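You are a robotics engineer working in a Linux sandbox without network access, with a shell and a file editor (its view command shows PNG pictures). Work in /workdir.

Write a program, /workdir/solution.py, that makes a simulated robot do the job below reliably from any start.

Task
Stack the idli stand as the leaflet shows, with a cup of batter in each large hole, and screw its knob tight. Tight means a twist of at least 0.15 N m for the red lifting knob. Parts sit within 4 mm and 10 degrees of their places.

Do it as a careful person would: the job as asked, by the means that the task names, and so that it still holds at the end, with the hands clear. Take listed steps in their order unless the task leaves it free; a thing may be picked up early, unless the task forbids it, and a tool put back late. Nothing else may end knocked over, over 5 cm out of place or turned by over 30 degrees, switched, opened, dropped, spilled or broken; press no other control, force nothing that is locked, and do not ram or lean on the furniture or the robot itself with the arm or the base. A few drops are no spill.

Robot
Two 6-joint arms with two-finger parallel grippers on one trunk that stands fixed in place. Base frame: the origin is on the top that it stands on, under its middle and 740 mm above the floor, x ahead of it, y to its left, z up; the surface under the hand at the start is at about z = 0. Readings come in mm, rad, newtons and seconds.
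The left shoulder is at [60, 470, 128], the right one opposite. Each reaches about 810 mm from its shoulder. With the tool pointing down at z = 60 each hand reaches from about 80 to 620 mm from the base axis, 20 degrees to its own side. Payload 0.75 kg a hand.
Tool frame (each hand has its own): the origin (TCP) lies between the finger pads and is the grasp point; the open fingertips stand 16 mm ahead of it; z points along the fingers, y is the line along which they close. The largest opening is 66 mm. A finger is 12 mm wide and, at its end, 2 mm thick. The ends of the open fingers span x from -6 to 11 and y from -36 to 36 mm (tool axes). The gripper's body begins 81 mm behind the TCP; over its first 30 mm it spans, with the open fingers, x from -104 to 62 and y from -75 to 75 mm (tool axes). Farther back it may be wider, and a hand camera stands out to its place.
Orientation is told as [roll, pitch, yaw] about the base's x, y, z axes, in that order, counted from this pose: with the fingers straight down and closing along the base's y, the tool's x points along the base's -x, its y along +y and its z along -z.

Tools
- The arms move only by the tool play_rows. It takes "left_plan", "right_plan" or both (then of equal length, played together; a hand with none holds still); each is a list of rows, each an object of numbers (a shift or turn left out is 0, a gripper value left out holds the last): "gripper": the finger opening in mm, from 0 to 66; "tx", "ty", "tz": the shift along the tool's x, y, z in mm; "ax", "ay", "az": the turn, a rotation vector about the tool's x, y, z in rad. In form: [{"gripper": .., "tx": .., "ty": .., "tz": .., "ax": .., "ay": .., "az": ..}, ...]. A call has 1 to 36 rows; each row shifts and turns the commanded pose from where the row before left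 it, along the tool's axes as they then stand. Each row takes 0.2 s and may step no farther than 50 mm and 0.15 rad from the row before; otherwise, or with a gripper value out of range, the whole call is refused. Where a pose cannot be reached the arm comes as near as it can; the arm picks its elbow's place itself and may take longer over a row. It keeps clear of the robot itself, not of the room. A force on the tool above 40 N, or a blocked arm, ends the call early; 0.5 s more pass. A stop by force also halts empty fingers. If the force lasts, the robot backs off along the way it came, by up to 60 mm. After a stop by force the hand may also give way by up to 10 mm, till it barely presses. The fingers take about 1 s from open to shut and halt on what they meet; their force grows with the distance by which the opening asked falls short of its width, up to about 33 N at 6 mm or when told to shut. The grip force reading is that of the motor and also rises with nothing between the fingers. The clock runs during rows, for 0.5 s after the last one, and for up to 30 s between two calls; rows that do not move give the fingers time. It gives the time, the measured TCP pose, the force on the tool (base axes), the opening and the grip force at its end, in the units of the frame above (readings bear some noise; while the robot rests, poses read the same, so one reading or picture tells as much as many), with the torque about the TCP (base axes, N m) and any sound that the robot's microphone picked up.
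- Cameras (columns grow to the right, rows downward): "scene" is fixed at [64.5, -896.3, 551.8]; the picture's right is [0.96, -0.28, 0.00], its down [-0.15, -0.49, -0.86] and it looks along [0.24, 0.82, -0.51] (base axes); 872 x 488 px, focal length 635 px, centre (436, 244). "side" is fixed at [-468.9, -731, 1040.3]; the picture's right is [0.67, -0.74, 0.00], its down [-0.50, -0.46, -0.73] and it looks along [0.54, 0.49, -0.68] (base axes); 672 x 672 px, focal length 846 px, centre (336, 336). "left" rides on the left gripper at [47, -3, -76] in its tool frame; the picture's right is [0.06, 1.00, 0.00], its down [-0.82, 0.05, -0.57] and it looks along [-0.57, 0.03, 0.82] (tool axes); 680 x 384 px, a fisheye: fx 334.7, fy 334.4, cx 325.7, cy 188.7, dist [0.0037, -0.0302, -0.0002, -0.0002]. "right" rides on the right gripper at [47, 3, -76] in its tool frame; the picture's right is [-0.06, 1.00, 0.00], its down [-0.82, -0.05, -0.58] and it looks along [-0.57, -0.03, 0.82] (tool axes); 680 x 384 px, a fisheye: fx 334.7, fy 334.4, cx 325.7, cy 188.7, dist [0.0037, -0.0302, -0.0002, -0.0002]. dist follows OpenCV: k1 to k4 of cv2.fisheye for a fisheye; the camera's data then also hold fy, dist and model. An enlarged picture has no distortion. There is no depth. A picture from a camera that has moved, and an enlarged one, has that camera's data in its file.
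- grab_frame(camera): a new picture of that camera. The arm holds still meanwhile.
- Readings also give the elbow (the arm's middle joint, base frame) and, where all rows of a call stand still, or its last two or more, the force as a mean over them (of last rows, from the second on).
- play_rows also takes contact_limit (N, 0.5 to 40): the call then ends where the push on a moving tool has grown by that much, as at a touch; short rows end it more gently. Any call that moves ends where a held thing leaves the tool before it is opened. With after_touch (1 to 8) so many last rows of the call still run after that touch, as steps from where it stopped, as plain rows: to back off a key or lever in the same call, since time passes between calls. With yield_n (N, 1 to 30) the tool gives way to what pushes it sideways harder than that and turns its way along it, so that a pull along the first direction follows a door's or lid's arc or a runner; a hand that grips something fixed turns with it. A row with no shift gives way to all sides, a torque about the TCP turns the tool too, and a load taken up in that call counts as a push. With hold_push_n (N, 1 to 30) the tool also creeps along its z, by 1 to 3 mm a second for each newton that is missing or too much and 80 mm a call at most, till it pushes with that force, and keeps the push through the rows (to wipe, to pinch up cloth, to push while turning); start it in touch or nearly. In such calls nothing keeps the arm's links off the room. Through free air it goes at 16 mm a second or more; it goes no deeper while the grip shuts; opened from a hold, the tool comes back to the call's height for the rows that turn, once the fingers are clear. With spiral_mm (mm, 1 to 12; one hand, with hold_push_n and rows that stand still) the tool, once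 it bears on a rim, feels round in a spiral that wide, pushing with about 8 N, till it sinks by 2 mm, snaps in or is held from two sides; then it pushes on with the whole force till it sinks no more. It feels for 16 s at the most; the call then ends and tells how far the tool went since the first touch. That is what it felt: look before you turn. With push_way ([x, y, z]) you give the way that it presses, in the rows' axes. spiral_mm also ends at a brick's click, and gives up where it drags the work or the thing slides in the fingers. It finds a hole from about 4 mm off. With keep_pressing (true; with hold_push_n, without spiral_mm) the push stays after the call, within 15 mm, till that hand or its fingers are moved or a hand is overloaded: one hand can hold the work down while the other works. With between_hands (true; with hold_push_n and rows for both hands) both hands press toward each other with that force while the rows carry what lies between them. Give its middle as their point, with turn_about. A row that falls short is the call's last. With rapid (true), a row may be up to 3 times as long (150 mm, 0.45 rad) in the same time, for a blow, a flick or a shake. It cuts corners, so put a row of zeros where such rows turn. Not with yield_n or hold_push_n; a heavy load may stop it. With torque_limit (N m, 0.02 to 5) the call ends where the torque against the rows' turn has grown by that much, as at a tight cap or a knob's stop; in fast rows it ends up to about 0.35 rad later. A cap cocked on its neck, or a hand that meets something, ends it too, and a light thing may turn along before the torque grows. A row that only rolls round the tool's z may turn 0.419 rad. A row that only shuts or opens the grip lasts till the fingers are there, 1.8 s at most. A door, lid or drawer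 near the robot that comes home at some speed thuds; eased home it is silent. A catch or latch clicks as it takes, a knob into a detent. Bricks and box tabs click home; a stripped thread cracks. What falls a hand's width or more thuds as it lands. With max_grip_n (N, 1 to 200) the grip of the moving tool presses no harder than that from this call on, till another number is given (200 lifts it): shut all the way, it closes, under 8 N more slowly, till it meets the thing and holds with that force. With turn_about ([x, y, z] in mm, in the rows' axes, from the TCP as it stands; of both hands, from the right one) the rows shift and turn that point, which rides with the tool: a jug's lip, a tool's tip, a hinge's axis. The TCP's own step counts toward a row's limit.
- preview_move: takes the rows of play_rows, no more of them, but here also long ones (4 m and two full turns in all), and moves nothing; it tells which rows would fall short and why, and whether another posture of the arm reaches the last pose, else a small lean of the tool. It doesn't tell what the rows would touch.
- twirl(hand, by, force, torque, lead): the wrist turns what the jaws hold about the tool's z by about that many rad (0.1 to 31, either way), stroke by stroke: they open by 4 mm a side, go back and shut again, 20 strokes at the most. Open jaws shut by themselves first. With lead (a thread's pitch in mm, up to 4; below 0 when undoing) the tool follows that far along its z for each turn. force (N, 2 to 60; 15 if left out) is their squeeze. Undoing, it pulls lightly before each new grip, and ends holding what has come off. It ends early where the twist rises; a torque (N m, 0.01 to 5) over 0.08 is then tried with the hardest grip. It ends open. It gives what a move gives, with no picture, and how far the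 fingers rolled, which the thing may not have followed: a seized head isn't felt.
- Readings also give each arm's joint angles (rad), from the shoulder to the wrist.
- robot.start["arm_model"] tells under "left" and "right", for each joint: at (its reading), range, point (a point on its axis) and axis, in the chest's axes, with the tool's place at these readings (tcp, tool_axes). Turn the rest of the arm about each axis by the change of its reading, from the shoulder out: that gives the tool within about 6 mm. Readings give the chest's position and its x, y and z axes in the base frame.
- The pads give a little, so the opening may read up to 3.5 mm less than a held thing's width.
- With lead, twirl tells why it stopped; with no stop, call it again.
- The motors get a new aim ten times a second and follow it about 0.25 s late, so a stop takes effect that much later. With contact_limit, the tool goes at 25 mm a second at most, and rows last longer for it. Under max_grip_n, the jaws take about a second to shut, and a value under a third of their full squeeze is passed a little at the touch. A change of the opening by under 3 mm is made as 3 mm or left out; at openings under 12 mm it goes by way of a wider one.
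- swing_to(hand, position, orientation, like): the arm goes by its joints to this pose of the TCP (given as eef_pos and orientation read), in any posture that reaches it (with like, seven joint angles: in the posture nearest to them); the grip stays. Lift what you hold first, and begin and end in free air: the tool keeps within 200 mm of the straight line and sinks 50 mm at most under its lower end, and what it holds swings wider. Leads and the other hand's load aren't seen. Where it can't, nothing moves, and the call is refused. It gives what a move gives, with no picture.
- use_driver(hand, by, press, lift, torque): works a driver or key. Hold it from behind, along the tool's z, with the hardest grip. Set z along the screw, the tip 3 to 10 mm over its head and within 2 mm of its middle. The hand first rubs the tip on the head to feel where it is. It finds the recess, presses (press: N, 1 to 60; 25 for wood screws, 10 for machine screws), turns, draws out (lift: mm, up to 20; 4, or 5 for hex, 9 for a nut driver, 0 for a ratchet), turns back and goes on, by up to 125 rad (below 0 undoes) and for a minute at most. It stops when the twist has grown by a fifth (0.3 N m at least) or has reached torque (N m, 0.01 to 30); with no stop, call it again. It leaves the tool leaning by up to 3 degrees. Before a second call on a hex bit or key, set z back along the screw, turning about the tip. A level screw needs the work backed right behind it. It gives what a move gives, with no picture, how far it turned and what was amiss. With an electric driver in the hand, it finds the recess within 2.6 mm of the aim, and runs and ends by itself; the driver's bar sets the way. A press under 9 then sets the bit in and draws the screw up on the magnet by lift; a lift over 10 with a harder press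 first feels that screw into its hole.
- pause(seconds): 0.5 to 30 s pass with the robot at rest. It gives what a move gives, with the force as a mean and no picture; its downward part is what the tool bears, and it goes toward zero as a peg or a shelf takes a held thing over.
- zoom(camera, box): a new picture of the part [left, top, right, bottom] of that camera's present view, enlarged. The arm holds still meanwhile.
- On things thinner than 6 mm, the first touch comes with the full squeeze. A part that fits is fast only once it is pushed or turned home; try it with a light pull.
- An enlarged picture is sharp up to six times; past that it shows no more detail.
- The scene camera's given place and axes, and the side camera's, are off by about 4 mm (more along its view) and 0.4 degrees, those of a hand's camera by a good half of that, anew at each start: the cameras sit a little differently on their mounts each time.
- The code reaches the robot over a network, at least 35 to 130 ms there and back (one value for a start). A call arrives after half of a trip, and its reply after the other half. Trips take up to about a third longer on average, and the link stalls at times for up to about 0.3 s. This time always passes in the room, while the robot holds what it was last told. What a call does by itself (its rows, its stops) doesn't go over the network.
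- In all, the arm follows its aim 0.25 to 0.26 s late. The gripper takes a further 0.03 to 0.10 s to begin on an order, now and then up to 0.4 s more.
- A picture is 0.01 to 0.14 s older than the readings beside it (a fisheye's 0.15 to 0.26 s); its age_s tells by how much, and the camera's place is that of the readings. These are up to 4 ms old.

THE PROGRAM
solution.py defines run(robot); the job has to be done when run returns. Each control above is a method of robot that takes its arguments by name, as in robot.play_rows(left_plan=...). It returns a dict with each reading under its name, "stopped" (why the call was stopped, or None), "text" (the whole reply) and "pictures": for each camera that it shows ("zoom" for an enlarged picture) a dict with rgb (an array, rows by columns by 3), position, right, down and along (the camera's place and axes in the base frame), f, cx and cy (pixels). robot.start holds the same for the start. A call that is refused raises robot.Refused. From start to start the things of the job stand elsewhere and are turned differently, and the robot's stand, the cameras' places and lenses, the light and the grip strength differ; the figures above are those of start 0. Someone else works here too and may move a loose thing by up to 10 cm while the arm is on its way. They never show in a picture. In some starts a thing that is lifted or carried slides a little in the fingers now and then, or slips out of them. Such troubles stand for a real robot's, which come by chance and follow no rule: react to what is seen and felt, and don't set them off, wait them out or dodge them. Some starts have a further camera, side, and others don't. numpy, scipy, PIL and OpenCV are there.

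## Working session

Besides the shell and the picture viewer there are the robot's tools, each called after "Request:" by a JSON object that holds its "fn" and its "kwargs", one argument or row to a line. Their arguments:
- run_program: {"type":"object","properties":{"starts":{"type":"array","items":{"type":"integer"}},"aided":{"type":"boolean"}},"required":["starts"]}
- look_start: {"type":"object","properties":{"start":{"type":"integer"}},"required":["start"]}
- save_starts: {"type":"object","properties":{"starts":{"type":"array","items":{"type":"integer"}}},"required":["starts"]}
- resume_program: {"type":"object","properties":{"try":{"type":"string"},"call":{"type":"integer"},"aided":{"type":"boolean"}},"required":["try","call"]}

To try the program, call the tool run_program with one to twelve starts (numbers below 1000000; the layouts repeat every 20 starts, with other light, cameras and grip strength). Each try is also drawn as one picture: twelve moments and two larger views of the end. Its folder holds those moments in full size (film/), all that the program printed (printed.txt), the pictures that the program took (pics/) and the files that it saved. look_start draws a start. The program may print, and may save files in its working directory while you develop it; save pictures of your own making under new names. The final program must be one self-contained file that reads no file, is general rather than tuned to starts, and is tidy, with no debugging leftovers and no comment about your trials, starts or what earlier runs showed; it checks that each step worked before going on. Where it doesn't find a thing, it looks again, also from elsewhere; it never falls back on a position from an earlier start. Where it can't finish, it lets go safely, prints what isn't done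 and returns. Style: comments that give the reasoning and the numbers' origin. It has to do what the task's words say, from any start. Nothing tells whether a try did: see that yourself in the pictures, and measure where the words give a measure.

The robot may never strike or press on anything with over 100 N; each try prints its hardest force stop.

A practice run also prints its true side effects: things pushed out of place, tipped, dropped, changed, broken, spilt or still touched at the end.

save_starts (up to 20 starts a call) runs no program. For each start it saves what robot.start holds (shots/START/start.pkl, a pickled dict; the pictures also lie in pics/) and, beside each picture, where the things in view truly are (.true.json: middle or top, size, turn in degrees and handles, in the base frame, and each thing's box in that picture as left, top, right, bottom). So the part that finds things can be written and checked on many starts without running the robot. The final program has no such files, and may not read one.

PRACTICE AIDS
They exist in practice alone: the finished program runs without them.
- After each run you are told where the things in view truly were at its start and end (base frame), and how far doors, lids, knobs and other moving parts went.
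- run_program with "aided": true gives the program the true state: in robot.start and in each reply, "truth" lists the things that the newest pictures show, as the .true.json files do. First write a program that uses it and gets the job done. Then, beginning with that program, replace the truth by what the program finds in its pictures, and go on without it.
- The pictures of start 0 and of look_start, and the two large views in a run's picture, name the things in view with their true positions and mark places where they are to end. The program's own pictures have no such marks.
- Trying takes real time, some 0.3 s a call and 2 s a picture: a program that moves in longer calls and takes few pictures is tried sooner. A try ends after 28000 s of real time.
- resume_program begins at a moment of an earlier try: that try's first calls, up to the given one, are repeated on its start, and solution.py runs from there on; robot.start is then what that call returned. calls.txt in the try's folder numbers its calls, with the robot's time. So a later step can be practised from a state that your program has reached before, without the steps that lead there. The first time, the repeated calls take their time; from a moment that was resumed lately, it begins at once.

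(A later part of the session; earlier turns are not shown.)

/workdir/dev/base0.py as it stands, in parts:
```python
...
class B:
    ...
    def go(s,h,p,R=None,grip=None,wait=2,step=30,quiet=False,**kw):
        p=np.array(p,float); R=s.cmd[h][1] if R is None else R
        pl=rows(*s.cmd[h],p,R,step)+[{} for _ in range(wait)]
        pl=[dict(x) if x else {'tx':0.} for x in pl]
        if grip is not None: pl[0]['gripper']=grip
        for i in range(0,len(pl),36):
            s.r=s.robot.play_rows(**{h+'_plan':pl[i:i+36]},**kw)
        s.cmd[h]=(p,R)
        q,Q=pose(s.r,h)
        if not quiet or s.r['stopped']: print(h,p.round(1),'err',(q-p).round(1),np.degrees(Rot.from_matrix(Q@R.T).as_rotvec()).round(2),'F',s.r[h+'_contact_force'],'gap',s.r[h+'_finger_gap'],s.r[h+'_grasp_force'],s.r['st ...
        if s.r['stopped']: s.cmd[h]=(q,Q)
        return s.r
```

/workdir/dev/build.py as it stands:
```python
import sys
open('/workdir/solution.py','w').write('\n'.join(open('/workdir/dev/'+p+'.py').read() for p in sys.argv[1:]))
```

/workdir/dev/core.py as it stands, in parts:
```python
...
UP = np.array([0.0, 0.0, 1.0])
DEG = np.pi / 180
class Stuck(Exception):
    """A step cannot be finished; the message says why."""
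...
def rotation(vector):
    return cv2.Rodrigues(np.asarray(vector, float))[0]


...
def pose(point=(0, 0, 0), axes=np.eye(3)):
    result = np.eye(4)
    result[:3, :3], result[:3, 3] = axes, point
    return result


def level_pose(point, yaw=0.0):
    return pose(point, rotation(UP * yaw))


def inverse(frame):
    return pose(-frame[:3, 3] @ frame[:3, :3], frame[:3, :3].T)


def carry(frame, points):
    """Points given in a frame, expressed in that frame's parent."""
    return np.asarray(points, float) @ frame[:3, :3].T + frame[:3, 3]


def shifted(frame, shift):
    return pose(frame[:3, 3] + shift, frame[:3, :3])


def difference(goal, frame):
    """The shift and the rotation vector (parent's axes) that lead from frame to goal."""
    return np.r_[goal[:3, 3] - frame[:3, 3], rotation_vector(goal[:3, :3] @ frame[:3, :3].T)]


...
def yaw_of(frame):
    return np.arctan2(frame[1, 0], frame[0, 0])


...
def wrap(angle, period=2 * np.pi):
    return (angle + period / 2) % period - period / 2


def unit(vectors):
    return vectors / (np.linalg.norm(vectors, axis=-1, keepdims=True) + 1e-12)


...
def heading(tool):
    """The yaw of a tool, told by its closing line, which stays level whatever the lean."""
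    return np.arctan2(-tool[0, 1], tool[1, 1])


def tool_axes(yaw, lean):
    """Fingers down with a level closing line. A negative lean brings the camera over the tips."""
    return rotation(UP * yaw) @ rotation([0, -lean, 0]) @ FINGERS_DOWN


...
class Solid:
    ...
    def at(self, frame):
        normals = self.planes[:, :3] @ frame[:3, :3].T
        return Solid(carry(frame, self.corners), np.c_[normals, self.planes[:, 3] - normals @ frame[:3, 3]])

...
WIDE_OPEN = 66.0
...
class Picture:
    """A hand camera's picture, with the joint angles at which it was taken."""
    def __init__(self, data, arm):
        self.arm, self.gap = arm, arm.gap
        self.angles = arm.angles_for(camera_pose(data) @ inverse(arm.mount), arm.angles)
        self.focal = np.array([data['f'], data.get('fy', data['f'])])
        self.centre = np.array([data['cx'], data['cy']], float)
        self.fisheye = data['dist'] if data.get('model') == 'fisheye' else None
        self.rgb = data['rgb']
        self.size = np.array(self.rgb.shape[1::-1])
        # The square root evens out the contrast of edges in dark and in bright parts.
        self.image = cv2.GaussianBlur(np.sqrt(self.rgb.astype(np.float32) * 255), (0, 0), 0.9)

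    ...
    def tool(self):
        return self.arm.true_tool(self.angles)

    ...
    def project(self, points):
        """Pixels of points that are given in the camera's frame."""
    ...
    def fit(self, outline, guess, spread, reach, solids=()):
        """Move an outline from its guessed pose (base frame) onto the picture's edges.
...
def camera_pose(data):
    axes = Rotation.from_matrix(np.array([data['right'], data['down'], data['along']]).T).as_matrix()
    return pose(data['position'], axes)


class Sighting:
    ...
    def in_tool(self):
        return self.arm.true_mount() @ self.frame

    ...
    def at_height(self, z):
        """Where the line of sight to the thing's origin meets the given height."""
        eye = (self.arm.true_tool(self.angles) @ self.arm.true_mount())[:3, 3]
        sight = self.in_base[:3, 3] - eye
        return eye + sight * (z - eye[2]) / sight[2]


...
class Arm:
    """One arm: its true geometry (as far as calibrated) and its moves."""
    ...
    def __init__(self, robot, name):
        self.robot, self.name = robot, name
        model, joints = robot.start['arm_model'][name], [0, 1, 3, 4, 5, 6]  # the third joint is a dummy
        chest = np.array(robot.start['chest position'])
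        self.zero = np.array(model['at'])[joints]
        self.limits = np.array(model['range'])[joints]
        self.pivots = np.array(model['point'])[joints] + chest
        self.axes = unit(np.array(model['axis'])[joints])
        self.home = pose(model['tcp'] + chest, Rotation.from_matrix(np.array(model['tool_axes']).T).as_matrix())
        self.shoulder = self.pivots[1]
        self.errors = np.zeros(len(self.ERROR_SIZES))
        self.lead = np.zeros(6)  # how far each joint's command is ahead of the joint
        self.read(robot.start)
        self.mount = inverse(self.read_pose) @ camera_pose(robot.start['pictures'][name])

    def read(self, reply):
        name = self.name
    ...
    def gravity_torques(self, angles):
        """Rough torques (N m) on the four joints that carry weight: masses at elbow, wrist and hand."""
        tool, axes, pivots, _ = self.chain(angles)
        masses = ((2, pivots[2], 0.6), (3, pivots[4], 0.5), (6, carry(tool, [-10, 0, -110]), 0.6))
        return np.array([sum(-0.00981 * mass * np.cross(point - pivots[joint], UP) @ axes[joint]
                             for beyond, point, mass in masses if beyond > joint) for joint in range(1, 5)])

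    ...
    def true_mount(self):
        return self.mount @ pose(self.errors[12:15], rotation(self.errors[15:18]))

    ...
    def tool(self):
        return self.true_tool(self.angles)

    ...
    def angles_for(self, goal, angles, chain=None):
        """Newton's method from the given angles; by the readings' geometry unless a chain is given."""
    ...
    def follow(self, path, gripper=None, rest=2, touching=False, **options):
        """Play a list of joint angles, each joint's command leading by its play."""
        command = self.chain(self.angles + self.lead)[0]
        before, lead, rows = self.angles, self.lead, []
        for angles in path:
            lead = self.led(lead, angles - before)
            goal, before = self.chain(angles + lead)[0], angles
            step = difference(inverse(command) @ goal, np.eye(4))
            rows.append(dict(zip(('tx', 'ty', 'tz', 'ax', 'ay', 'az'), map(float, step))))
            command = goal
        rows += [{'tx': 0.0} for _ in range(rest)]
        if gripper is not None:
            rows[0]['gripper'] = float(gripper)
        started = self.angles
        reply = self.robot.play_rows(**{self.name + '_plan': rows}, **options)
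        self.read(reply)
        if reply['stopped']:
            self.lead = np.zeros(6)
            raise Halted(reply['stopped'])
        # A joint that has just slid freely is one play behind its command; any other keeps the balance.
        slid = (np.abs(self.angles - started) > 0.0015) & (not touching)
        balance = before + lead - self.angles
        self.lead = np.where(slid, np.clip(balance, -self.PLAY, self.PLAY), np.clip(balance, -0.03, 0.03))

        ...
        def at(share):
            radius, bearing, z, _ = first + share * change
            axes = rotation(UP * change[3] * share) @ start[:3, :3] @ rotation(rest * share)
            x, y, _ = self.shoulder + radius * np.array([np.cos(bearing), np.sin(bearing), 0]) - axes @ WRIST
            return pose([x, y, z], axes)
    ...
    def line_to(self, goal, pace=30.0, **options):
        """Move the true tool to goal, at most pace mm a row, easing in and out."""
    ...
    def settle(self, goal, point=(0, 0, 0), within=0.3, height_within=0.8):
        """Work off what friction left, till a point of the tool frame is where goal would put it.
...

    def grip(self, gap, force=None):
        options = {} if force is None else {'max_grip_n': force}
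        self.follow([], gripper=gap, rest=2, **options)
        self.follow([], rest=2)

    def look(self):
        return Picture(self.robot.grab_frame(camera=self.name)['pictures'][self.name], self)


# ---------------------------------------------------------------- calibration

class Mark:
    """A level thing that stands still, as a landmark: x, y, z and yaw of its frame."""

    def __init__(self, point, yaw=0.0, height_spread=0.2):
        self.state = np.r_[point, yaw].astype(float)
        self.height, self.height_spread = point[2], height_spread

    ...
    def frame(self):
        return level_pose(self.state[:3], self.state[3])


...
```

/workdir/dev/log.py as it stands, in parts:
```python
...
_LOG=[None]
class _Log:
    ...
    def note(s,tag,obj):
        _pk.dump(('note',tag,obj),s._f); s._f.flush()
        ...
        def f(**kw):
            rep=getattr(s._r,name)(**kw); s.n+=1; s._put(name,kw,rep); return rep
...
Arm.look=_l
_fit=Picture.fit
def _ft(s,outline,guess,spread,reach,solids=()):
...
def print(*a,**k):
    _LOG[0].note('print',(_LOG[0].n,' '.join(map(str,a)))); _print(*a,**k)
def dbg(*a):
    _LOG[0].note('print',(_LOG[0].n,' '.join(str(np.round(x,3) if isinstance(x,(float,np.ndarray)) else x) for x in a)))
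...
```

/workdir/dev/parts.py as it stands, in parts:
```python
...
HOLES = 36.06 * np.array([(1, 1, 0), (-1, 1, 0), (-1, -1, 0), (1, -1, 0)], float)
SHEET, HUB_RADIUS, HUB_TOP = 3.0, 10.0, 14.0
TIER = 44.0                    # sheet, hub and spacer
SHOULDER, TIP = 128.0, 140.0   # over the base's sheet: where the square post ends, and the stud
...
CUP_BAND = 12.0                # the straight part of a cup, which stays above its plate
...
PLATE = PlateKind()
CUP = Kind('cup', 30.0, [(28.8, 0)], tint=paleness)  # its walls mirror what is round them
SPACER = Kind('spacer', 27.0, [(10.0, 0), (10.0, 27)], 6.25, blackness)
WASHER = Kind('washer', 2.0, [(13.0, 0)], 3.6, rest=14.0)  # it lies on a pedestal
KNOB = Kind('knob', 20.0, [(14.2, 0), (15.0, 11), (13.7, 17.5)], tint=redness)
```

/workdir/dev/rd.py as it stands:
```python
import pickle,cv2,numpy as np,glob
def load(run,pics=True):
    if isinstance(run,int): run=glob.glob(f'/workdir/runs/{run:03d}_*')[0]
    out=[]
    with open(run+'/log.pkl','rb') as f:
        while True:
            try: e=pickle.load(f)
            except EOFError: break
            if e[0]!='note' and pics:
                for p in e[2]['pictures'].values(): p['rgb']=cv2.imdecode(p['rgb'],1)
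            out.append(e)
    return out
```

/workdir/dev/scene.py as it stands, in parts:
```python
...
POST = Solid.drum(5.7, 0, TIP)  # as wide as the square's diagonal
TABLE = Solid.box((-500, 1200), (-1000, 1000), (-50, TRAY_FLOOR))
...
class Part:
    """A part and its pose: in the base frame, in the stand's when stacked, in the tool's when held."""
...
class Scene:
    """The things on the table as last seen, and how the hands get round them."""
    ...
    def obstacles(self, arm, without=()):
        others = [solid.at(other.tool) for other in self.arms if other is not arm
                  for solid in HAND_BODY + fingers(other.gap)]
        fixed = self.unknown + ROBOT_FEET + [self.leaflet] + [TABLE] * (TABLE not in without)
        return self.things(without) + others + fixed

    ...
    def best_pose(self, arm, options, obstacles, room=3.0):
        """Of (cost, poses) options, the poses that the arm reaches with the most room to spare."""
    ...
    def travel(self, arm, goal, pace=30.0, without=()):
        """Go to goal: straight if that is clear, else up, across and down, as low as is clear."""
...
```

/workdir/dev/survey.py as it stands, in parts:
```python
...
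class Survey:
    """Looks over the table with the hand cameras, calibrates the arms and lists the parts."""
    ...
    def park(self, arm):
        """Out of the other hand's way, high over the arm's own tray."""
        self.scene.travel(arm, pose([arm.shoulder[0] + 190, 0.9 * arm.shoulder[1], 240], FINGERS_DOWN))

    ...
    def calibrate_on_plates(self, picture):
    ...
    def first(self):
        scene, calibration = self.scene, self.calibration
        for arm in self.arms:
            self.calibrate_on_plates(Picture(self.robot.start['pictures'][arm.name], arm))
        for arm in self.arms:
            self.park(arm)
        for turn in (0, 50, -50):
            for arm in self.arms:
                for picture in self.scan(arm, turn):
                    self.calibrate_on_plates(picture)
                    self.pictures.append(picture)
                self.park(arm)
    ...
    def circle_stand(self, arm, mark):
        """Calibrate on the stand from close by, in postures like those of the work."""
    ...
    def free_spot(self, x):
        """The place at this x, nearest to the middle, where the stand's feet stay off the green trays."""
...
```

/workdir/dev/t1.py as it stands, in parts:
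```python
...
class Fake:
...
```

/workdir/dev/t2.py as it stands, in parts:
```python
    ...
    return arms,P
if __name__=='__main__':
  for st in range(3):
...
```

```bash
cd /workdir/dev; python3 - <<'E'
c=open('core.py').read()
c=c.replace("""        self.centre = np.array([data['cx'], data['cy']], float)
        self.fisheye = data['dist'] if data.get('model') == 'fisheye' else None
""","""        self.fisheye = data['dist'] if data.get('model') == 'fisheye' else None
        # Whole pictures count from a pixel's corner, enlarged ones from its middle.
        self.centre = np.array([data['cx'], data['cy']], float) - 0.5 * (self.fisheye is not None)
""")
c=c.replace("""        return Picture(self.robot.grab_frame(camera=self.name)['pictures'][self.name], self)
""","""        return Picture(self.robot.grab_frame(camera=self.name)['pictures'][self.name], self)

    def look_closely(self, point, across):
        \"\"\"An enlarged picture of about so many mm round a point (base frame).\"\"\"
        whole = self.whole_picture
        point = carry(inverse(self.tool @ self.true_mount()), point)
        half = np.clip(across / 2 * whole.focal[0] / np.linalg.norm(point), 57, 180)  # 57: six times
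        middle = np.clip(whole.project(point), half, whole.size - half)
        box = [int(value) for value in np.r_[middle - half, middle + half]]
        return Picture(self.robot.zoom(camera=self.name, box=box)['pictures']['zoom'], self)
""")
c=c.replace("""        self.mount = inverse(self.read_pose) @ camera_pose(robot.start['pictures'][name])
""","""        self.mount = inverse(self.read_pose) @ camera_pose(robot.start['pictures'][name])
        self.whole_picture = Picture(robot.start['pictures'][name], self)
""")
c=c.replace("""    def grip(self, gap, force=None):""","""    def put(self, goal, pace=10.0, point=(0, 0, 0), within=0.6, height_within=1.0):
        self.line_to(goal, pace)
        return self.settle(goal, point, within, height_within)

    def grip(self, gap, force=None):""")
open('core.py','w').write(c)
s=open('survey.py').read()
s=s.replace("self.calibrate_on_plates(Picture(self.robot.start['pictures'][arm.name], arm))","self.calibrate_on_plates(arm.whole_picture)")
open('survey.py','w').write(s)
l=open('log.py').read()
l=l.replace("_fit=Picture.fit","""_lookc=Arm.look_closely
def _lc(s,*a,**k):
    p=_lookc(s,*a,**k); p.n=_LOG[0].n; _LOG[0].note('look',dict(n=p.n,arm=s.name,errors=s.errors.copy(),gap=s.gap,who=[f.name for f in _tb.extract_stack()[-5:-1]])); return p
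Arm.look_closely=_lc
_fit=Picture.fit""")
open('log.py','w').write(l)
E
cat > job.py <<'E'

# ---------------------------------------------------------------- the job

LOOKING_DOWN = -29  # degrees of lean at which the camera stands right above the fingertips
# How each part is held: how far under its frame the fingertips go, its width there, the force in N.
GRIPS = {CUP: (9.5, 58, 12), SPACER: (10.0, 20, 20), PLATE: (-3.0, 20, 30), WASHER: (4.5, 26, 20), KNOB: (15.0, 30, 25)}


def grip_pose(point, yaw, lean):
    """The tool pose (lean in degrees) that puts the fingers' lowest corner at point."""
    axes = tool_axes(yaw, lean * DEG)
    return pose(point - axes @ [2.5 + 5.5 * np.clip(lean / 29, -1, 1), 0, 16], axes)


def level_distance(first, second):
    return np.hypot(*(first[:2, 3] - second[:2, 3]))


class Job:
    def __init__(self, robot):
        self.robot = robot
        self.left, self.right = self.arms = [Arm(robot, name) for name in ('left', 'right')]
        self.scene = Scene(self.arms)
        self.survey = Survey(robot, self.scene)

    def bring_stand_near(self):
        scene, arm = self.scene, self.right
        spot = self.survey.free_spot(230)
        target = level_pose(spot, yaw_of(scene.stand))
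        options = []
        for quarter, lean in itertools.product(range(4), (-29, 20, 30, 40, 50, 60)):
            grip = pose(UP * 95, tool_axes(quarter * np.pi / 2, lean * DEG)) @ pose([-2, 0, -6])
            back = grip @ pose([0, 0, -45])
            options.append((abs(lean) / 10, [scene.stand @ back, scene.stand @ grip, shifted(scene.stand @ grip, UP * 15),
                                             shifted(target @ grip, UP * 15), target @ back]))
        back, grip, *_ = scene.best_pose(arm, options, scene.obstacles(arm))
        scene.travel(arm, back)
        arm.put(grip, 15, height_within=2)
        arm.grip(0, 25)
        held = inverse(arm.tool) @ scene.stand
        arm.line_to(shifted(arm.tool, UP * 15), 8)
        arm.line_to(shifted(target, UP * 15) @ inverse(held), 15)
        seen = arm.look().fit(PLATE.outline, arm.tool @ held, PLATE.spread, 5, [POST.at(arm.tool @ held)])
        held = seen.in_tool
        arm.put(shifted(target, UP * 1.0) @ inverse(held), 5, held[:3, 3], within=2)
        dbg('down', difference(arm.tool @ held, target))
        arm.grip(WIDE_OPEN)
        scene.stand = target
        arm.line_to(arm.tool @ pose([0, 0, -45]), 15)
        mark = Mark(spot, yaw_of(target))
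        for arm in (self.right, self.left):
            self.survey.circle_stand(arm, mark)
            self.survey.park(arm)

    def fetch(self, arm, kind, lean, yaws=None):
        """Pick up a loose part and return it with its pose in the tool frame."""
        scene = self.scene
        depth, width, force = GRIPS[kind]
        top = HUB_TOP if kind is PLATE else 0.0
        part = min((part for part in scene.loose if part.kind is kind), key=lambda part: level_distance(part.frame, scene.stand))
        headings = yaws(part) if yaws else np.arange(0, 360, 10) * DEG
        options = [(abs(wrap(yaw - heading(arm.tool))) / 2, [grip_pose(part.point + UP * z, yaw, lean) for z in (top + 14, -depth)]) for yaw in headings]
        hover, grip = scene.best_pose(arm, options, scene.obstacles(arm, [part, TABLE]))
        scene.travel(arm, hover)
        seen = arm.look().fit(kind.outline, part.frame, kind.spread, 4)
        dbg(kind.name, 'seen', seen.match, seen.cover, difference(seen.in_base, part.frame))
        yaw = heading(grip) + wrap(yaw_of(seen.in_base) - yaw_of(part.frame))
        part.frame = level_pose(seen.at_height(part.point[2]), yaw_of(seen.in_base) if kind is PLATE else yaw)
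        grip = grip_pose(part.point - UP * depth, yaw, lean)
        arm.put(grip, 8, carry(inverse(grip), part.point))
        arm.grip(0, force)
        dbg('gap', arm.gap, arm.reply[arm.name + '_grasp_force'], difference(arm.tool, grip))
        scene.loose.remove(part)
        held = Part(kind, inverse(arm.tool) @ part.frame)
        scene.held[arm] = held.solids()
        arm.line_to(shifted(arm.tool, UP * 12), 5)
        self.measure_held(arm, held, arm.look())
        return held

    def measure_held(self, arm, held, picture):
        spread = [2, 2, 2, 0.05, 0.05, 0.05] if held.kind in (PLATE, CUP) else [2, 2, 0.3, 0.01, 0.01, 0.001]
        seen = picture.fit(held.kind.outline, picture.tool @ held.frame, spread, 3)
        dbg('held', seen and (seen.match, seen.cover, difference(seen.in_base, picture.tool @ held.frame).round(3)))
        if seen and seen.match > 0.6:
            held.frame = seen.in_tool if held.kind is PLATE else pose(seen.in_tool[:3, 3], held.frame[:3, :3])

    def top_plate(self):
        return [part for part in self.scene.stacked if part.kind is PLATE][-1]

    def sight_stand(self, picture):
        scene, plate = self.scene, self.top_plate()
        above = scene.stacked[scene.stacked.index(plate) + 1:]
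        solids = [solid for part in above for solid in part.solids(scene.stand)] + [POST.at(scene.stand)]
        solids += [solid.at(picture.tool) for solid in scene.held[picture.arm]]
        guess = scene.stand @ plate.frame
        seen = picture.fit(PLATE.outline, guess, [5, 5, 0.3, 0.002, 0.002, 0.05], 4, solids)
        dbg('stand', seen and (seen.match, seen.cover, difference(seen.in_base, guess).round(3)))
        if seen and seen.match > 0.6:
            scene.stand = level_pose(seen.at_height(guess[2, 3]), yaw_of(seen.in_base)) @ inverse(plate.frame)

    def seat_cup(self, hole):
        scene, arm, plate = self.scene, self.left, self.top_plate()
        depth = GRIPS[CUP][0]

        def seat():
            return carry(scene.stand @ plate.frame, hole + UP * CUP_BAND)

        options = [((lean + 29) / 12, [grip_pose(seat() + UP * (z - depth), yaw * DEG, lean) for z in (36, 0)])
                   for yaw in range(0, 360, 6) for lean in (-29, -24, -18, -10, 0, 12)]
        hover, _ = scene.best_pose(arm, options, scene.obstacles(arm, [plate, TABLE]), room=2)
        lean = np.degrees(np.arcsin(-hover[2, 0]))
        lean, yaw = -lean, heading(hover)
        dbg('CUP', hole, lean, np.degrees(yaw), np.abs(tool_axes(yaw, lean * DEG) - hover[:3, :3]).max())
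        held = self.fetch(arm, CUP, lean)
        scene.travel(arm, level_pose(seat() + UP * 36, yaw) @ inverse(held.frame), 20)
        picture = arm.look()
        self.measure_held(arm, held, picture)
        self.sight_stand(picture)
        goal = level_pose(seat() + UP * 1.0, yaw) @ inverse(held.frame)
        arm.put(shifted(goal, UP * 22), 8, held.point, within=1.0, height_within=2)
        arm.put(goal, 5, held.point, within=0.8, height_within=1.2)
        dbg('down', difference(arm.tool, goal))
        arm.grip(WIDE_OPEN)
        scene.held[arm] = []
        arm.line_to(shifted(arm.tool, UP * 28), 10)
        seen = arm.look().fit(CUP.outline, level_pose(seat()), [3, 3, 3, 0.1, 0.1, 0.001], 3)
        dbg('seated', seen and (seen.match, seen.cover, difference(seen.in_base, level_pose(seat())).round(3)))
        scene.stacked.append(Part(CUP, plate.frame @ level_pose(hole + UP * CUP_BAND)))

    def thread(self, kind, seat):
        """Put a part on the post; seat is the height of its frame there, in the stand's frame."""
        scene, arm = self.scene, self.right
        depth = GRIPS[kind][0]
        over = TIP + kind.height + 10
        release = max(seat + 1, TIP - 83 + depth)
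        options = [(0, [grip_pose(carry(scene.stand, UP * (z - depth)), yaw * DEG, LOOKING_DOWN) for z in (over + 15, release)])
                   for yaw in range(0, 360, 10)]
        yaw = heading(scene.best_pose(arm, options, scene.obstacles(arm, [POST, TABLE]))[0])
        dbg('THREAD', kind.name, np.degrees(yaw), release - seat)

        def yaws(part):
            return yaw + yaw_of(part.frame) - yaw_of(scene.stand) + np.arange(4) * np.pi / 2

        held = self.fetch(arm, kind, LOOKING_DOWN, yaws if kind is PLATE else None)

        def goal(z):
            turn = yaw - heading(pose(axes=held.frame[:3, :3].T))
            if kind is PLATE:
                turn += wrap(yaw_of(scene.stand) - turn, np.pi / 2)
            return level_pose(carry(scene.stand, UP * z), turn) @ inverse(held.frame)

        ahead = unit(goal(over)[:3, 2] * [1, 1, 0])
        aside = ahead * 24
        if kind is PLATE:
            aside = max(HOLES @ scene.stand[:3, :3].T, key=lambda hole: hole @ ahead)
        scene.travel(arm, shifted(goal(over), -aside), 20)
        picture = arm.look()
        self.measure_held(arm, held, picture)
        if kind is not PLATE:
            self.sight_stand(picture)
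        arm.look_closely(carry(scene.stand, UP * TIP), 30)
        arm.put(goal(over - 4), 8, held.point - inverse(arm.tool)[:3, 2] * kind.height, within=0.4)
        arm.look_closely(arm.tool[:3, :3] @ held.point + arm.tool[:3, 3], 30)
        foot = carry(held.frame, -UP * kind.height)
        if kind is not WASHER:
            arm.put(goal(SHOULDER + kind.height + 3), 3, foot, within=0.25)
            dbg('over', difference(arm.tool @ held.frame, goal(SHOULDER + kind.height + 3) @ held.frame))
            arm.look_closely(arm.tool[:3, :3] @ held.point + arm.tool[:3, 3], 30)
            arm.line_to(goal(SHOULDER + kind.height - 6), 1.5, touching=True)
            miss = difference(arm.tool @ held.frame, goal(SHOULDER + kind.height - 6) @ held.frame)
            dbg('through', miss)
            if miss[2] > 4:
                arm.look_closely(arm.tool[:3, :3] @ held.point + arm.tool[:3, 3], 30)
                raise Stuck('blocked')
        arm.put(goal(release), 6, foot, within=1.0)
        dbg('down', difference(arm.tool @ held.frame, goal(release) @ held.frame))
        turn = yaw_of(arm.tool @ held.frame) - yaw_of(scene.stand)
        arm.grip(WIDE_OPEN)
        scene.held[arm] = []
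        scene.stacked.append(Part(kind, level_pose(UP * seat, wrap(turn, np.pi / 2) * (kind is PLATE))))
        arm.line_to(grip_pose(carry(scene.stand, UP * (TIP + 12)), yaw, LOOKING_DOWN), 15)
        self.sight_stand(arm.look())
        arm.look_closely(carry(scene.stand, UP * TIP), 30)

    def screw_knob(self):
        scene, arm = self.scene, self.right
        held = self.fetch(arm, KNOB, 0)
        yaw = np.arctan2(*(scene.stand[:3, 3] - arm.shoulder)[1::-1])

        def goal(z):
            return level_pose(carry(scene.stand, UP * (z + KNOB.height)), yaw) @ inverse(held.frame)

        scene.travel(arm, goal(TIP + 8), 20)
        picture = arm.look()
        self.measure_held(arm, held, picture)
        self.sight_stand(picture)
        arm.put(goal(TIP + 2), 3, held.point, within=0.4)
        arm.line_to(goal(TIP - 5), 1.5, touching=True)
        dbg('knob down', difference(arm.tool, goal(TIP)))
        for _ in range(3):
            reply = self.robot.twirl(hand=arm.name, by=25, force=20, torque=0.25, lead=1.0)
            arm.read(reply)
            print(reply['text'][:400])
            dbg('twirl', difference(arm.tool, goal(TIP)), reply['stopped'])
            if 'twist' in reply['text']:
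                break
        arm.lead = np.zeros(6)
        arm.grip(WIDE_OPEN)
        arm.look()
        arm.line_to(shifted(arm.tool, UP * 25) @ pose([0, 0, 0]), 10)
        arm.look()


def run(robot):
    job = Job(robot)
    job.survey.first()
    job.bring_stand_near()
    for tier in range(3):
        for hole in sorted(HOLES, key=lambda hole: -np.linalg.norm(carry(job.scene.stand, hole) - job.left.shoulder)):
            job.seat_cup(hole)
        job.survey.park(job.left)
        job.thread(SPACER, TIER * tier + HUB_TOP + SPACER.height)
        if tier < 2:
            job.thread(PLATE, TIER * (tier + 1))
            job.survey.park(job.right)
    job.thread(WASHER, 2 * TIER + HUB_TOP + SPACER.height + WASHER.height)
    job.screw_knob()
    job.survey.park(job.right)
E
cat > show.py <<'E'
import sys; sys.path.insert(0,'/workdir/dev'); import rd,numpy as np
np.set_printoptions(suppress=True,linewidth=200,precision=2)
run=sys.argv[1]; a=int(sys.argv[2]) if len(sys.argv)>2 else 0; b=int(sys.argv[3]) if len(sys.argv)>3 else 1e9; mv=len(sys.argv)>4
for n,t,o in rd.load('/workdir/runs/'+run,False):
    if n!='note':
        if a<=o['n']<=b and o.get('stopped'): print(o['n'],'STOP',o['stopped'])
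        continue
    if t=='print' and a<=o[0]<=b: print(o[0],o[1].replace('array','').replace('np.float64','').replace('  ',' ').replace('  ',' '))
    if t=='follow' and mv and a<=o['n']<=b: print('   ',o['n'],o['who'][-1],o['miss'][:3],np.degrees(o['miss'][3:]),'dq',((o['goal']-o['q0'])*1e3).round().astype(int),'miss',((o['q']-o['goal'])*1e3).round(1))
E
cd ..; python3 - <<'E'
import numpy as np
exec(open('dev/core.py').read())
a=tool_axes(.3,-29*DEG); print(a[2], np.degrees(np.arcsin(a[2,0])))
E
python3 dev/build.py core parts scene survey job log
```

```text
[ 0.48480962  0.         -0.87461971] 29.000000000000004
```

```bash
cd /workdir; python3 - <<'E'
j=open('dev/job.py').read()
j=j.replace("""        lean = np.degrees(np.arcsin(-hover[2, 0]))
        lean, yaw = -lean, heading(hover)
""","""        lean, yaw = np.degrees(np.arcsin(-hover[2, 0])), heading(hover)
""")
open('dev/job.py','w').write(j)
E
python3 dev/build.py core parts scene survey job log; python3 -c "import ast;ast.parse(open('solution.py').read())"; grep -c . solution.py
```

```text
1082
```

Request:
{"fn": "run_program", "kwargs": {
  "starts": [0]
}}

```text
start 0: the program crashed; ended at 267 s after 142 calls; force stops 0; side effects: idli cup3 is still touched; picture: runs/008_start0/film.png
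truly, at the start (base frame, mm): idli stand base middle [398.0, 4.0, 82.0], turned -93.0 degrees; idli cup middle [244.0, 471.0, 19.0], turned -91.0 degrees; idli cup middle [243.0, 379.0, 19.0], turned -91.0 degrees; idli cup middle [241.0, 287.0, 19.0], turned -91.0 degrees; idli cup middle [240.0, 195.0, 19.0], turned -91.0 degrees; black spacer middle [248.0, -154.0, 18.0], turned -89.0 degrees; holed idli plate middle [422.0, -210.0, 13.0], turned -89.0 degrees; idli cup middle [349.0, 469.0, 19.0], turned -91.0 degrees; idli cup middle [348.0, 378.0, 19.0], turned -91.0 degrees; idli cup middle [346.0, 286.0, 19.0], turned -91.0 degrees; idli cup middle [345.0, 194.0, 19.0], turned -91.0 degrees; black spacer middle [249.0, -209.0, 18.0], turned -89.0 degrees; holed idli plate middle [290.0, -400.0, 13.0], turned -89.0 degrees; idli cup middle [454.0, 468.0, 19.0], turned -91.0 degrees; idli cup middle [453.0, 376.0, 19.0], turned -91.0 degrees; idli cup middle [451.0, 284.0, 19.0], turned -91.0 degrees
truly, at the end (base frame, mm): idli stand base middle [227.0, 12.0, 82.0], turned -93.0 degrees; idli cup middle [244.0, 471.0, 19.0], turned -91.0 degrees; idli cup middle [243.0, 379.0, 19.0], turned -91.0 degrees; idli cup middle [241.0, 287.0, 19.0], turned -91.0 degrees; idli cup middle [238.0, 195.0, 27.0], turned -92.0 degrees; black spacer middle [248.0, -154.0, 18.0], turned -89.0 degrees; holed idli plate middle [422.0, -210.0, 13.0], turned -89.0 degrees; idli cup middle [349.0, 469.0, 19.0], turned -91.0 degrees; idli cup middle [348.0, 378.0, 19.0], turned -91.0 degrees; idli cup middle [346.0, 286.0, 19.0], turned -91.0 degrees; idli cup middle [345.0, 194.0, 19.0], turned -91.0 degrees; black spacer middle [249.0, -209.0, 18.0], turned -89.0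 degrees; holed idli plate middle [290.0, -400.0, 13.0], turned -89.0 degrees; idli cup middle [454.0, 468.0, 19.0], turned -91.0 degrees; idli cup middle [453.0, 376.0, 19.0], turned -91.0 degrees; idli cup middle [451.0, 284.0, 19.0], turned -91.0 degrees
Traceback (most recent call last):
  File "solution.py", line 1295, in run
    _run(_Log(robot))
    ~~~~^^^^^^^^^^^^^
  File "solution.py", line 1236, in run
    job.seat_cup(hole)
    ~~~~~~~~~~~~^^^^^^
  File "solution.py", line 1131, in seat_cup
    scene.travel(arm, level_pose(seat() + UP * 36, yaw) @ inverse(held.frame), 20)
    ~~~~~~~~~~~~^^^^^^^^^^^^^^^^^^^^^^^^^^^^^^^^^^^^^^^^^^^^^^^^^^^^^^^^^^^^^^^^^^
  File "solution.py", line 888, in travel
    raise Stuck(f'the {arm.name} hand finds no clear way to {goal[:3, 3].round()}')
<run_path>.Stuck: the left hand finds no clear way to [269. -24.  77.]
```

```bash
cd /workdir; python3 dev/show.py 008_start0 50 200 m | cut -c1-190 | grep -v -E "^ +(7[0-9]|8[0-9]|9[0-9]|10[0-9]|11[0-9]) "
```

```text
    51 line_to [-1.68 -2.43  5.48] [ 0.5  -0.49 -0.06] dq [   0   22 -131    0  108    0] miss [  0.6 -20.1  13.8  -1.7  -5.8   1.2]
    52 line_to [-1.53 -0.29 -2.74] [ 0.83  0.09 -0.1 ] dq [-697 -971 1124   -1 -157  238] miss [-14.5  -7.2  13.9  14.5  -8.5 -11.8]
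    53 line_to [ 2.35 -3.64 -4.91] [-1.18  0.58 -0.51] dq [  634  1146 -1112   200  -303  -914] miss [-5.1 11.9 -8.8 -7.6 17.8  7.8]
    54 line_to [ 2.72  1.9  -3.12] [ 0.01  0.07 -0.04] dq [  22   48   46    9 -116  -11] miss [ -2.   16.3 -18.5   1.1   3.   -0.7]
    55 settle [ -1.15   0.09 -11.76] [-0.68  0.67  0.03] dq [  2 -16  18  -1  -3   1] miss [ 1.1 15.  10.   1.9 -8.3 -1.2]
    56 settle [-1.67 -2.   -9.42] [-1.2   0.44  0.3 ] dq [ -1 -15 -10  -2   8   1] miss [ 2.   9.7  9.6 -6.8  2.3 -2.4]
    57 settle [-0.78  0.13  1.39] [0.23 0.06 0.07] dq [ -2 -10 -10   7  -2   2] miss [-0.  -4.   3.4  4.  -1.4 -1.9]
    58 settle [0.91 0.51 1.5 ] [ 0.27 -0.26 -0.04] dq [ 0  0  0 -4 -2  0] miss [-0.5 -1.5 -1.1 -0.3 -3.8 -0.7]
    59 settle [ 0.72 -0.08  3.  ] [ 0.12 -0.49  0.01] dq [ 1  6 -2  0  7  3] miss [ 0.7 -4.9 -0.8 -5.4 -1.4  0.6]
    60 settle [-1.39 -0.65  2.74] [-0.05  0.17  0.17] dq [-1  5  1  5  1 -1] miss [ 0.3 -4.3 -1.7  1.9  9.1 -0.8]
    61 settle [ 0.69  0.23 -0.06] [ 0.35 -0.42 -0.23] dq [ 0  4  2 -2 -9  1] miss [  0.3  -5.9  12.2  -1.9 -16.2   1.1]
    62 settle [-1.66 -0.54 -1.04] [-0.12  0.56  0.03] dq [0 0 0 1 3 0] miss [-0.5  0.4  2.2  6.2  5.5 -0.2]
    63 settle [-0.66 -0.64  0.19] [-0.17  0.15  0.09] dq [ 0  0  0 -4 -8  0] miss [ 0.  -0.7 -0.1  0.2  5.  -0.5]
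    66 line_to [-0.78 -2.02 -3.51] [-0.79  0.33  0.42] dq [  0  -3 -45  -3  47  11] miss [-0.5  4.7  0.3 -2.8 10.8 -5.9]
    67 line_to [-0.1   1.2  -8.31] [-1.1  -0.56  0.16] dq [ 312 -314  512  -86 -261  305] miss [  7.4  18.3  -3.9 -19.6  -0.9   9.6]
    69 line_to [-4.36  0.78  1.72] [ 0.47  0.17 -0.39] dq [-18 -17  56  48 -52 -44] miss [ 8.4 -8.5  9.2  1.4 -9.  14.4]
77 down [-0.591 -0.17 1.822 -0.002 -0.001 0.003]
    120 line_to [-0.56 -2.95  4.36] [-0.71 -0.4  -0.44] dq [  0   5  62   5 -51 -13] miss [  4.3  -0.9 -13.   -2.7  -0.   -3.3]
    122 line_to [-0.6   1.52 -1.07] [ 0.34  0.24 -0.13] dq [  0   1 -51   0  50   0] miss [-0.7 -1.1  5.2  2.   2.9 -2.9]
    123 line_to [-0.04 -0.5   1.45] [ 0.15  0.01 -0.16] dq [   28   268  -434  -134   291 -1393] miss [  0.7   7.4 -17.7  -1.4  12.5  -4.1]
    124 line_to [-0.65 -4.15 -4.09] [ 0.38  0.21 -0.42] dq [   0  -35  288    8 -253   36] miss [  3.3  23.7 -26.9   1.   10.1  -5.5]
    126 line_to [-0.74  0.5  -4.24] [ 0.38 -0.22  0.07] dq [ 226 -122  327 -387 -249 -531] miss [ 3.   6.7  5.1 -4.3 -2.1  7.2]
    128 line_to [-3.19  0.43  0.37] [-0.09 -0.1  -0.66] dq [ -99 -351  351  155 -380 -851] miss [ 6.8 -6.3  7.9 -1.  -4.7 -3.2]
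    130 line_to [-0.15  2.67 -0.31] [ 0.03  0.05 -0.08] dq [   0  -34 -211   38  231  -91] miss [-1.3 -8.9 12.4  1.3 -3.4 -1.8]
    131 line_to [1.25 2.1  4.4 ] [-1.52  0.41 -0.33] dq [-585 -326  324  134  413 1233] miss [-23.5 -12.2  -6.5  20.6  -1.1 -29.7]
    132 line_to [-1.93  0.14 -1.36] [-1.35 -0.61  0.25] dq [-564 -313  254  172  -29 1331] miss [-19.7 -17.6  16.1  20.8 -14.1 -14.1]
132 CUP [ 36.06 -36.06 0. ] -18.0 -0.0 0.0
    133 line_to [ 3.83  4.94 -1.99] [ 0.62 -0.09  0.99] dq [ 620  757 -119  227 -398  502] miss [-14.3   1.9   4.8  -8.   -1.5   7.3]
134 cup seen 0.771 0.771 [-0.801 0.236 -0.003 0.  0. -0. ]
    135 line_to [-0.92 -0.48  0.09] [ 0.14 -0.11  0.48] dq [ 16  41  26  16 -71 -26] miss [ 3.4 -1.8  1.9 -0.3 -2.4 12. ]
    136 settle [-0.    0.45 -0.92] [ 0.13  0.1  -0.2 ] dq [ 0  0  0 -5 -2  0] miss [-0.3  3.  -0.3 -1.2  0.9 -3. ]
    137 settle [-0.94  0.03 -0.61] [ 0.25  0.01 -0.24] dq [-3 -1 -2  7  3 -9] miss [ 3.7  1.7 -0.1 -3.2  1.3  1.7]
    138 settle [-0.2  -0.11  0.19] [-0.23 -0.01 -0.25] dq [ 0  0  0 -3 -4  0] miss [-0.2 -1.6  1.6  1.9 -1.8 -6.4]
140 gap 57.5 9.8 [ 1.366 -0.634 -1.118 -0.004 -0.012 -0.013]
    141 line_to [-1.67  1.18 -3.79] [ 0.49  0.57 -0.27] dq [  0 -24 -14  -4  36  10] miss [ 0.9 10.4  2.3  0.9  1.4 -4.3]
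142 held ((0.8918918918918919), (0.6875), ([ 0.551, -1.898, -0.179, 0.002, 0.001, -0. ]))
```

```bash
cd /workdir/dev; cat > fr2.py <<'E'
exec(open('t2.py').read().replace("__name__=='__main__'","0"))
from scipy.optimize import least_squares
def data(run,h,delta=np.zeros(6)):
    L=rd.load(run,False); st=rd.load(run)[0][2] if False else None
    import pickle,glob
    s=L[0][2]
    for p in s['pictures'].values(): p['rgb']=cv2.imdecode(p['rgb'],1)
    arm=Arm(Fake(s),h); T=arm.read_pose@pose(delta[:3],rotation(delta[3:])); out=[]; qc=arm.angles.copy()
    for n,kw,r in L[1:]:
        if n!='play_rows' or h+'_plan' not in kw: continue
        for row in kw[h+'_plan']: T=T@pose([row.get(k,0) for k in('tx','ty','tz')],rotation([row.get(k,0) for k in('ax','ay','az')]))
        q0=arm.angles.copy(); arm.read(r); out.append((r['n'],T.copy(),arm.angles.copy(),arm.angles-q0,arm.gravity_torques(arm.angles)))
    return arm,out
if __name__=='__main__':
  L=rd.load(8,False); print([r for n,kw,r in L if n=='play_rows'][50]['text'])
  for h in('right','left'):
    arm,D=data(8,h)
    for n,T,q,dq,tq in D[:60 if h=='right' else 0]:
        e=arm.angles_for(T,q)-q
        print(n,(e*1e3).round().astype(int),np.sign((dq*400).round()).astype(int),tq.round(1))
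E
python3 fr2.py
```

```text
clock: 131.1
left_eef_pos: [246.3, 422.9, 240.2]
left_orientation: [-0.028, -0.023, -0.002]
left_contact_force: [0.8, 1.2, -1.0]
left_moment: [0.0, 0.01, 0.0]
left_finger_gap: 66.0
left_grasp_force: 0.1
left_joint angles: [0.223, -0.571, 0.0, 2.051, 0.023, 1.635, 0.223]
left_elbow: [-49.0, 495.1, 412.9]
right_eef_pos: [231.2, 4.0, 119.3]
right_orientation: [-0.002, -0.318, 1.569]
right_contact_force: [-0.2, -0.2, 1.4]
right_moment: [-0.23, 0.11, -0.08]
right_finger_gap: 7.5
right_grasp_force: 26.0
right_joint angles: [1.178, 0.344, 0.0, 1.503, 0.14, 1.005, -0.449]
right_elbow: [120.0, -324.9, 391.2]
right joints allow a turn about the tool's z of: [3.491, -2.618]
chest position: [-0.1, 0.1, 128.1]
chest axes: [[1.0, 0.0, 0.0], [0.0, 1.0, 0.0], [0.0, 0.0, 1.0]]
2 [ 20   4  -5 -19   6  18] [-1 -1  1 -1 -1 -1] [1.5 3.3 0.  0. ]
28 [ 14  12 -24 -19   9  15] [-1  1 -1 -1  1 -1] [ 2.6  3.1  0.  -0.1]
30 [ 15   3 -22 -14  11  15] [ 0  1 -1  1  1  0] [ 4.6  3.1  0.  -0.1]
32 [ 13   1 -20 -18   6  13] [ 1  1 -1  1  1  1] [ 6.5  3.1  0.  -0.1]
34 [  8 -16 -15 -23  11   9] [ 0 -1  1  1 -1  1] [6.2 3.2 0.  0. ]
36 [  9  -4 -23 -23   9  11] [ 0  1 -1  0  1 -1] [6.2 3.2 0.  0. ]
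37 [ 13 -13   0 -15   7  12] [ 1 -1  1 -1 -1 -1] [4.3 3.3 0.  0. ]
39 [  7  13 -17 -10   7   7] [ 0  1 -1  1  1  1] [ 4.5  3.1  0.  -0.1]
41 [  8   1  -3 -10  14   8] [-1 -1  1 -1 -1 -1] [ 2.7  3.1  0.  -0.1]
43 [  5  13 -19  -1  17  -1] [ 1 -1  1  1  1  0] [ 2.6  3.1  0.  -0.1]
45 [ -1  10 -15  -4  13   0] [ 0  1 -1  1  1  0] [ 4.5  3.1  0.  -0.1]
47 [ -3  10 -14   2   6   7] [ 1  1 -1 -1  1  0] [ 6.4  3.1  0.  -0.1]
49 [ -4 -11  -4  -2   6  -4] [-1 -1  1  1 -1  1] [6.2 3.2 0.  0. ]
51 [ -2  20 -33  -1  17  -3] [ 0  1 -1 -1  1  1] [6.2 3.2 0.  0. ]
52 [ 21  10 -18 -20  15  26] [-1 -1  1  1 -1  1] [1.5 3.3 0.  0. ]
53 [ 6  6 -2  0 -7 -7] [ 1  1 -1  1 -1 -1] [ 7.1  3.4 -0.1  0.1]
54 [ 7  1 18 -1 -9 -6] [ 1  1  1  1 -1 -1] [ 7.3  3.4 -0.1  0.2]
55 [  6 -14   8  -8  -1   0] [ 1 -1  1  0 -1  0] [ 7.3  3.4 -0.1  0.2]
56 [ -2 -24  -5  -1  -3   3] [ 0 -1  0 -1  1  0] [ 7.3  3.4 -0.1  0.1]
57 [ -2 -20  -8  -4  -5   5] [-1 -1 -1  1 -1  0] [ 7.2  3.4 -0.1  0.2]
58 [ -1 -18  -7  -6  -2   2] [ 0 -1  0 -1 -1  0] [ 7.2  3.4 -0.1  0.2]
59 [ 2 -9 -7 -1  1  1] [ 0  0 -1 -1  1  1] [ 7.2  3.4 -0.1  0.2]
60 [-2 -4  0 -2 -8 -3] [ 0  0  0  1  1 -1] [ 7.2  3.4 -0.1  0.2]
61 [-2  2 -8 -4  8  0] [ 0 -1  1 -1 -1  1] [ 7.2  3.4 -0.1  0.2]
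62 [ -2   1 -10  -6   3   0] [0 0 1 1 1 0] [ 7.2  3.4 -0.1  0.2]
63 [ -2   2 -10  -7  -2   1] [ 0  0  0 -1 -1  0] [ 7.2  3.4 -0.1  0.2]
64 [-2  3 -9 -2  3 -1] [ 0  0  0 -1 -1  1] [ 7.2  3.4 -0.1  0.2]
65 [-2  3 -9 -2  3 -1] [0 0 0 0 0 0] [ 7.2  3.4 -0.1  0.2]
66 [  0 -13 -10  -4  -8   7] [ 0  1 -1 -1  1  1] [ 7.2  3.4 -0.1  0.2]
67 [  0 -28   7   7  -8   2] [ 1 -1  1 -1 -1  1] [ 6.   3.3 -0.1  0.2]
69 [ -9 -20  -2   6   0 -13] [-1 -1  1  1 -1 -1] [ 5.9  3.3 -0.1  0.2]
70 [ -3 -10 -13   0   3  -6] [-1  0 -1  0  1 -1] [ 5.9  3.3 -0.1  0.2]
71 [  3  -2 -19   3   5   0] [ 0  0  0 -1  0  1] [ 5.9  3.3 -0.1  0.2]
72 [  1   7 -18  10   0  -1] [ 1  0 -1  0  1  1] [ 5.9  3.3 -0.1  0.2]
73 [-3  9 -5  3 -1 -8] [-1  1  0  1 -1  0] [ 5.9  3.3 -0.1  0.2]
74 [ 2 10 -3 -1  5 -8] [ 1  0  0 -1  0  0] [ 5.9  3.3 -0.1  0.2]
75 [ 1 11 -2 -1  7 -6] [ 1  0  0 -1  0 -1] [ 5.9  3.3 -0.1  0.2]
76 [-6 12  0 -1  8  2] [0 0 0 0 0 0] [ 5.9  3.3 -0.1  0.2]
77 [-7  8 -5 -2  6 -1] [0 0 0 0 1 0] [ 5.9  3.3 -0.1  0.2]
78 [-8  7 -4  8  4 -9] [ 0  0  0 -1  1  1] [ 5.9  3.3 -0.1  0.2]
79 [-8  7 -4  8  4 -9] [0 0 0 0 0 0] [ 5.9  3.3 -0.1  0.2]
80 [ -7 -18  -7   6   1   3] [-1 -1 -1 -1  1  0] [ 5.7  3.4 -0.1  0.2]
81 [  1 -19  11   6   2  -4] [ 1 -1  1 -1 -1  1] [5.4 3.3 0.  0.2]
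83 [  1 -18  -6   5  -1  -8] [ 0 -1 -1  1  1 -1] [5.4 3.4 0.  0.2]
84 [  1   6  -9   3   1 -12] [ 1  1 -1 -1  1 -1] [ 7.1  3.1  0.  -0. ]
85 [-5 -5 16 10 -6  0] [-1 -1  1  1 -1  1] [ 7.2  3.2  0.  -0. ]
87 [  3 -28  18   7  -8  -6] [ 1 -1  1 -1 -1 -1] [ 6.8  3.1  0.2 -0.1]
89 [ -9 -13   0  15   5 -17] [-1 -1  1  1 -1 -1] [5.3 3.3 0.1 0.1]
91 [ -3 -13 -18  13   5 -13] [ 0 -1 -1  1  1 -1] [5.2 3.3 0.1 0.1]
92 [-9  7 -7  5  2  3] [-1  1 -1  1  1  1] [ 6.4  3.2 -0.   0. ]
93 [-2  6 13  3 -4  8] [ 0  1  1 -1 -1  1] [ 6.4  3.3 -0.   0. ]
95 [-2  2  0  3 -3  6] [ 0  1 -1  0  1  0] [ 6.4  3.2 -0.   0. ]
96 [-6 -4 13  4 -4  4] [-1  1 -1  1  1  1] [ 7.1  3.1 -0.  -0. ]
97 [  1 -10   1   3   2  -7] [ 0 -1  1 -1 -1 -1] [ 7.2  3.2 -0.  -0.1]
99 [ 1 -4 14  3 -6  5] [ 0  1 -1  1  1  1] [ 7.1  3.  -0.  -0.1]
100 [ -4 -20  14   6  -6   3] [-1 -1  1  1 -1  1] [ 6.7  3.2 -0.2 -0. ]
101 [ 4  8  8  5 -1 -9] [ 0 -1  1  0 -1 -1] [ 6.6  3.2 -0.2 -0. ]
103 [  5 -14   2  -3   2   8] [ 1 -1  1 -1 -1  1] [ 5.4  3.2 -0.1  0.1]
105 [ 13   7  -9 -18   7  11] [-1 -1  1 -1  1 -1] [1.5 3.3 0.  0. ]
```

```bash
cd /workdir/dev; cat > fr3.py <<'E'
exec(open('fr2.py').read().replace("if __name__=='__main__':","if 0:"))
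import sys
run=sys.argv[1]; run=int(run) if run.isdigit() else '/workdir/runs/'+run
L=rd.load(run,False); F={o['n']:o for n,t,o in L if n=='note' and t=='follow'}
for h in('right','left'):
    arm,D=data(run,h); D=[d for d in D if d[0] in F and F[d[0]]['who'][-1]=='line_to'][:int(sys.argv[2]) if len(sys.argv)>2 else None]
    s=rd.load(run,False)[0][2]
    Q=np.array([d[2] for d in D]); TQ=np.array([np.r_[0,d[4],0] for d in D])
    step=np.array([F[d[0]]['goal']-F[d[0]]['prev'] for d in D]); S=np.sign(step); ok=np.abs(step)>0.004
    def lag(delta):
        W=pose(delta[:3],rotation(delta[3:]))
        return np.array([arm.angles_for(W@d[1],d[2])-d[2] for d in D])*1e3
    def fit(delta,show=False):
        E=lag(delta); res=[]
        for j in range(6):
            A=np.c_[S[:,j]] if j in(0,5) else np.c_[S[:,j],TQ[:,j],S[:,j]*np.abs(TQ[:,j])] if j==1 else np.c_[S[:,j],TQ[:,j]]
            m=ok[:,j]; x=np.linalg.lstsq(A[m],E[m,j],rcond=None)[0]; r=E[m,j]-A[m]@x; res.append(r)
            if show: print(h,j,m.sum(),x,'rms',r.std().round(1), 'before',E[m,j].std().round(1))
        return np.concatenate(res)
    sol=least_squares(fit,np.zeros(6),x_scale=[1,1,1,.003,.003,.003],diff_step=None,jac=lambda x:np.stack([(fit(x+d)-fit(x))/d.max() for d in np.diag([1,1,1,.003,.003,.003])],1),max_nfev=4)
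    print(sol.x[:3],np.degrees(sol.x[3:])); fit(sol.x,True)
    E=lag(sol.x)
    if h=='right':
        for j in (1,2):
          for sg in (1,-1):
            m=ok[:,j]&(S[:,j]==sg); o=np.argsort(TQ[m,j]); print(j,sg,[(round(float(a),1),int(b)) for a,b in zip(TQ[m,j][o],E[m,j][o])])
E
python3 fr3.py 8
```

```text
[1.69 3.35 3.11] [ 0.7  -0.43 -0.05]
right 0 17 [2.18] rms 6.0 before 6.3
right 1 33 [-1.58 -2.27  2.26] rms 4.8 before 12.5
right 2 37 [ 6.93 -1.8 ] rms 7.7 before 10.3
right 3 16 [3.02 4.38] rms 3.4 before 4.5
right 4 35 [  0.91 -23.1 ] rms 4.8 before 5.4
right 5 22 [5.12] rms 6.5 before 8.3
1 1 [(2.6, 5), (4.5, 4), (4.5, 1), (4.6, -3), (6.2, 11), (6.4, 0), (6.4, 2), (6.4, -1), (6.5, -7), (6.6, 0), (7.1, 1), (7.1, 0), (7.1, -8), (7.1, -8), (7.2, -9), (7.3, -5)]
1 -1 [(1.5, -1), (1.5, -4), (1.5, 1), (2.7, -6), (4.3, -21), (5.2, -19), (5.3, -18), (5.4, -25), (5.4, -21), (5.4, -25), (5.7, -25), (5.9, -26), (6.0, -35), (6.2, -23), (6.2, -19), (6.7, -27), (6.8, -32)]
2 1 [(3.1, 0), (3.1, 11), (3.2, 1), (3.2, -8), (3.2, 10), (3.2, 6), (3.2, 0), (3.2, -5), (3.2, -7), (3.3, -3), (3.3, 8), (3.3, 1), (3.3, -2), (3.3, -11), (3.3, 2), (3.3, 7), (3.3, -5), (3.3, 3), (3.4, 11)]
2 -1 [(3.0, 3), (3.1, -11), (3.1, -16), (3.1, 2), (3.1, -19), (3.1, -17), (3.1, -16), (3.1, -14), (3.1, -14), (3.2, -34), (3.2, -14), (3.2, -4), (3.2, -10), (3.3, -20), (3.4, -9), (3.4, -7), (3.4, -15), (3.4, -7)]
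[ 1.59 -2.84  4.49] [-0.52 -0.43  0.05]
left 0 14 [5.83] rms 3.4 before 6.8
left 1 31 [-3.96 -2.86  2.98] rms 3.0 before 11.7
left 2 35 [10.27 -1.87] rms 5.7 before 11.7
left 3 14 [  2.45 -21.11] rms 2.3 before 4.2
left 4 35 [  3.07 -11.47] rms 4.1 before 5.3
left 5 23 [4.82] rms 4.3 before 6.5
```

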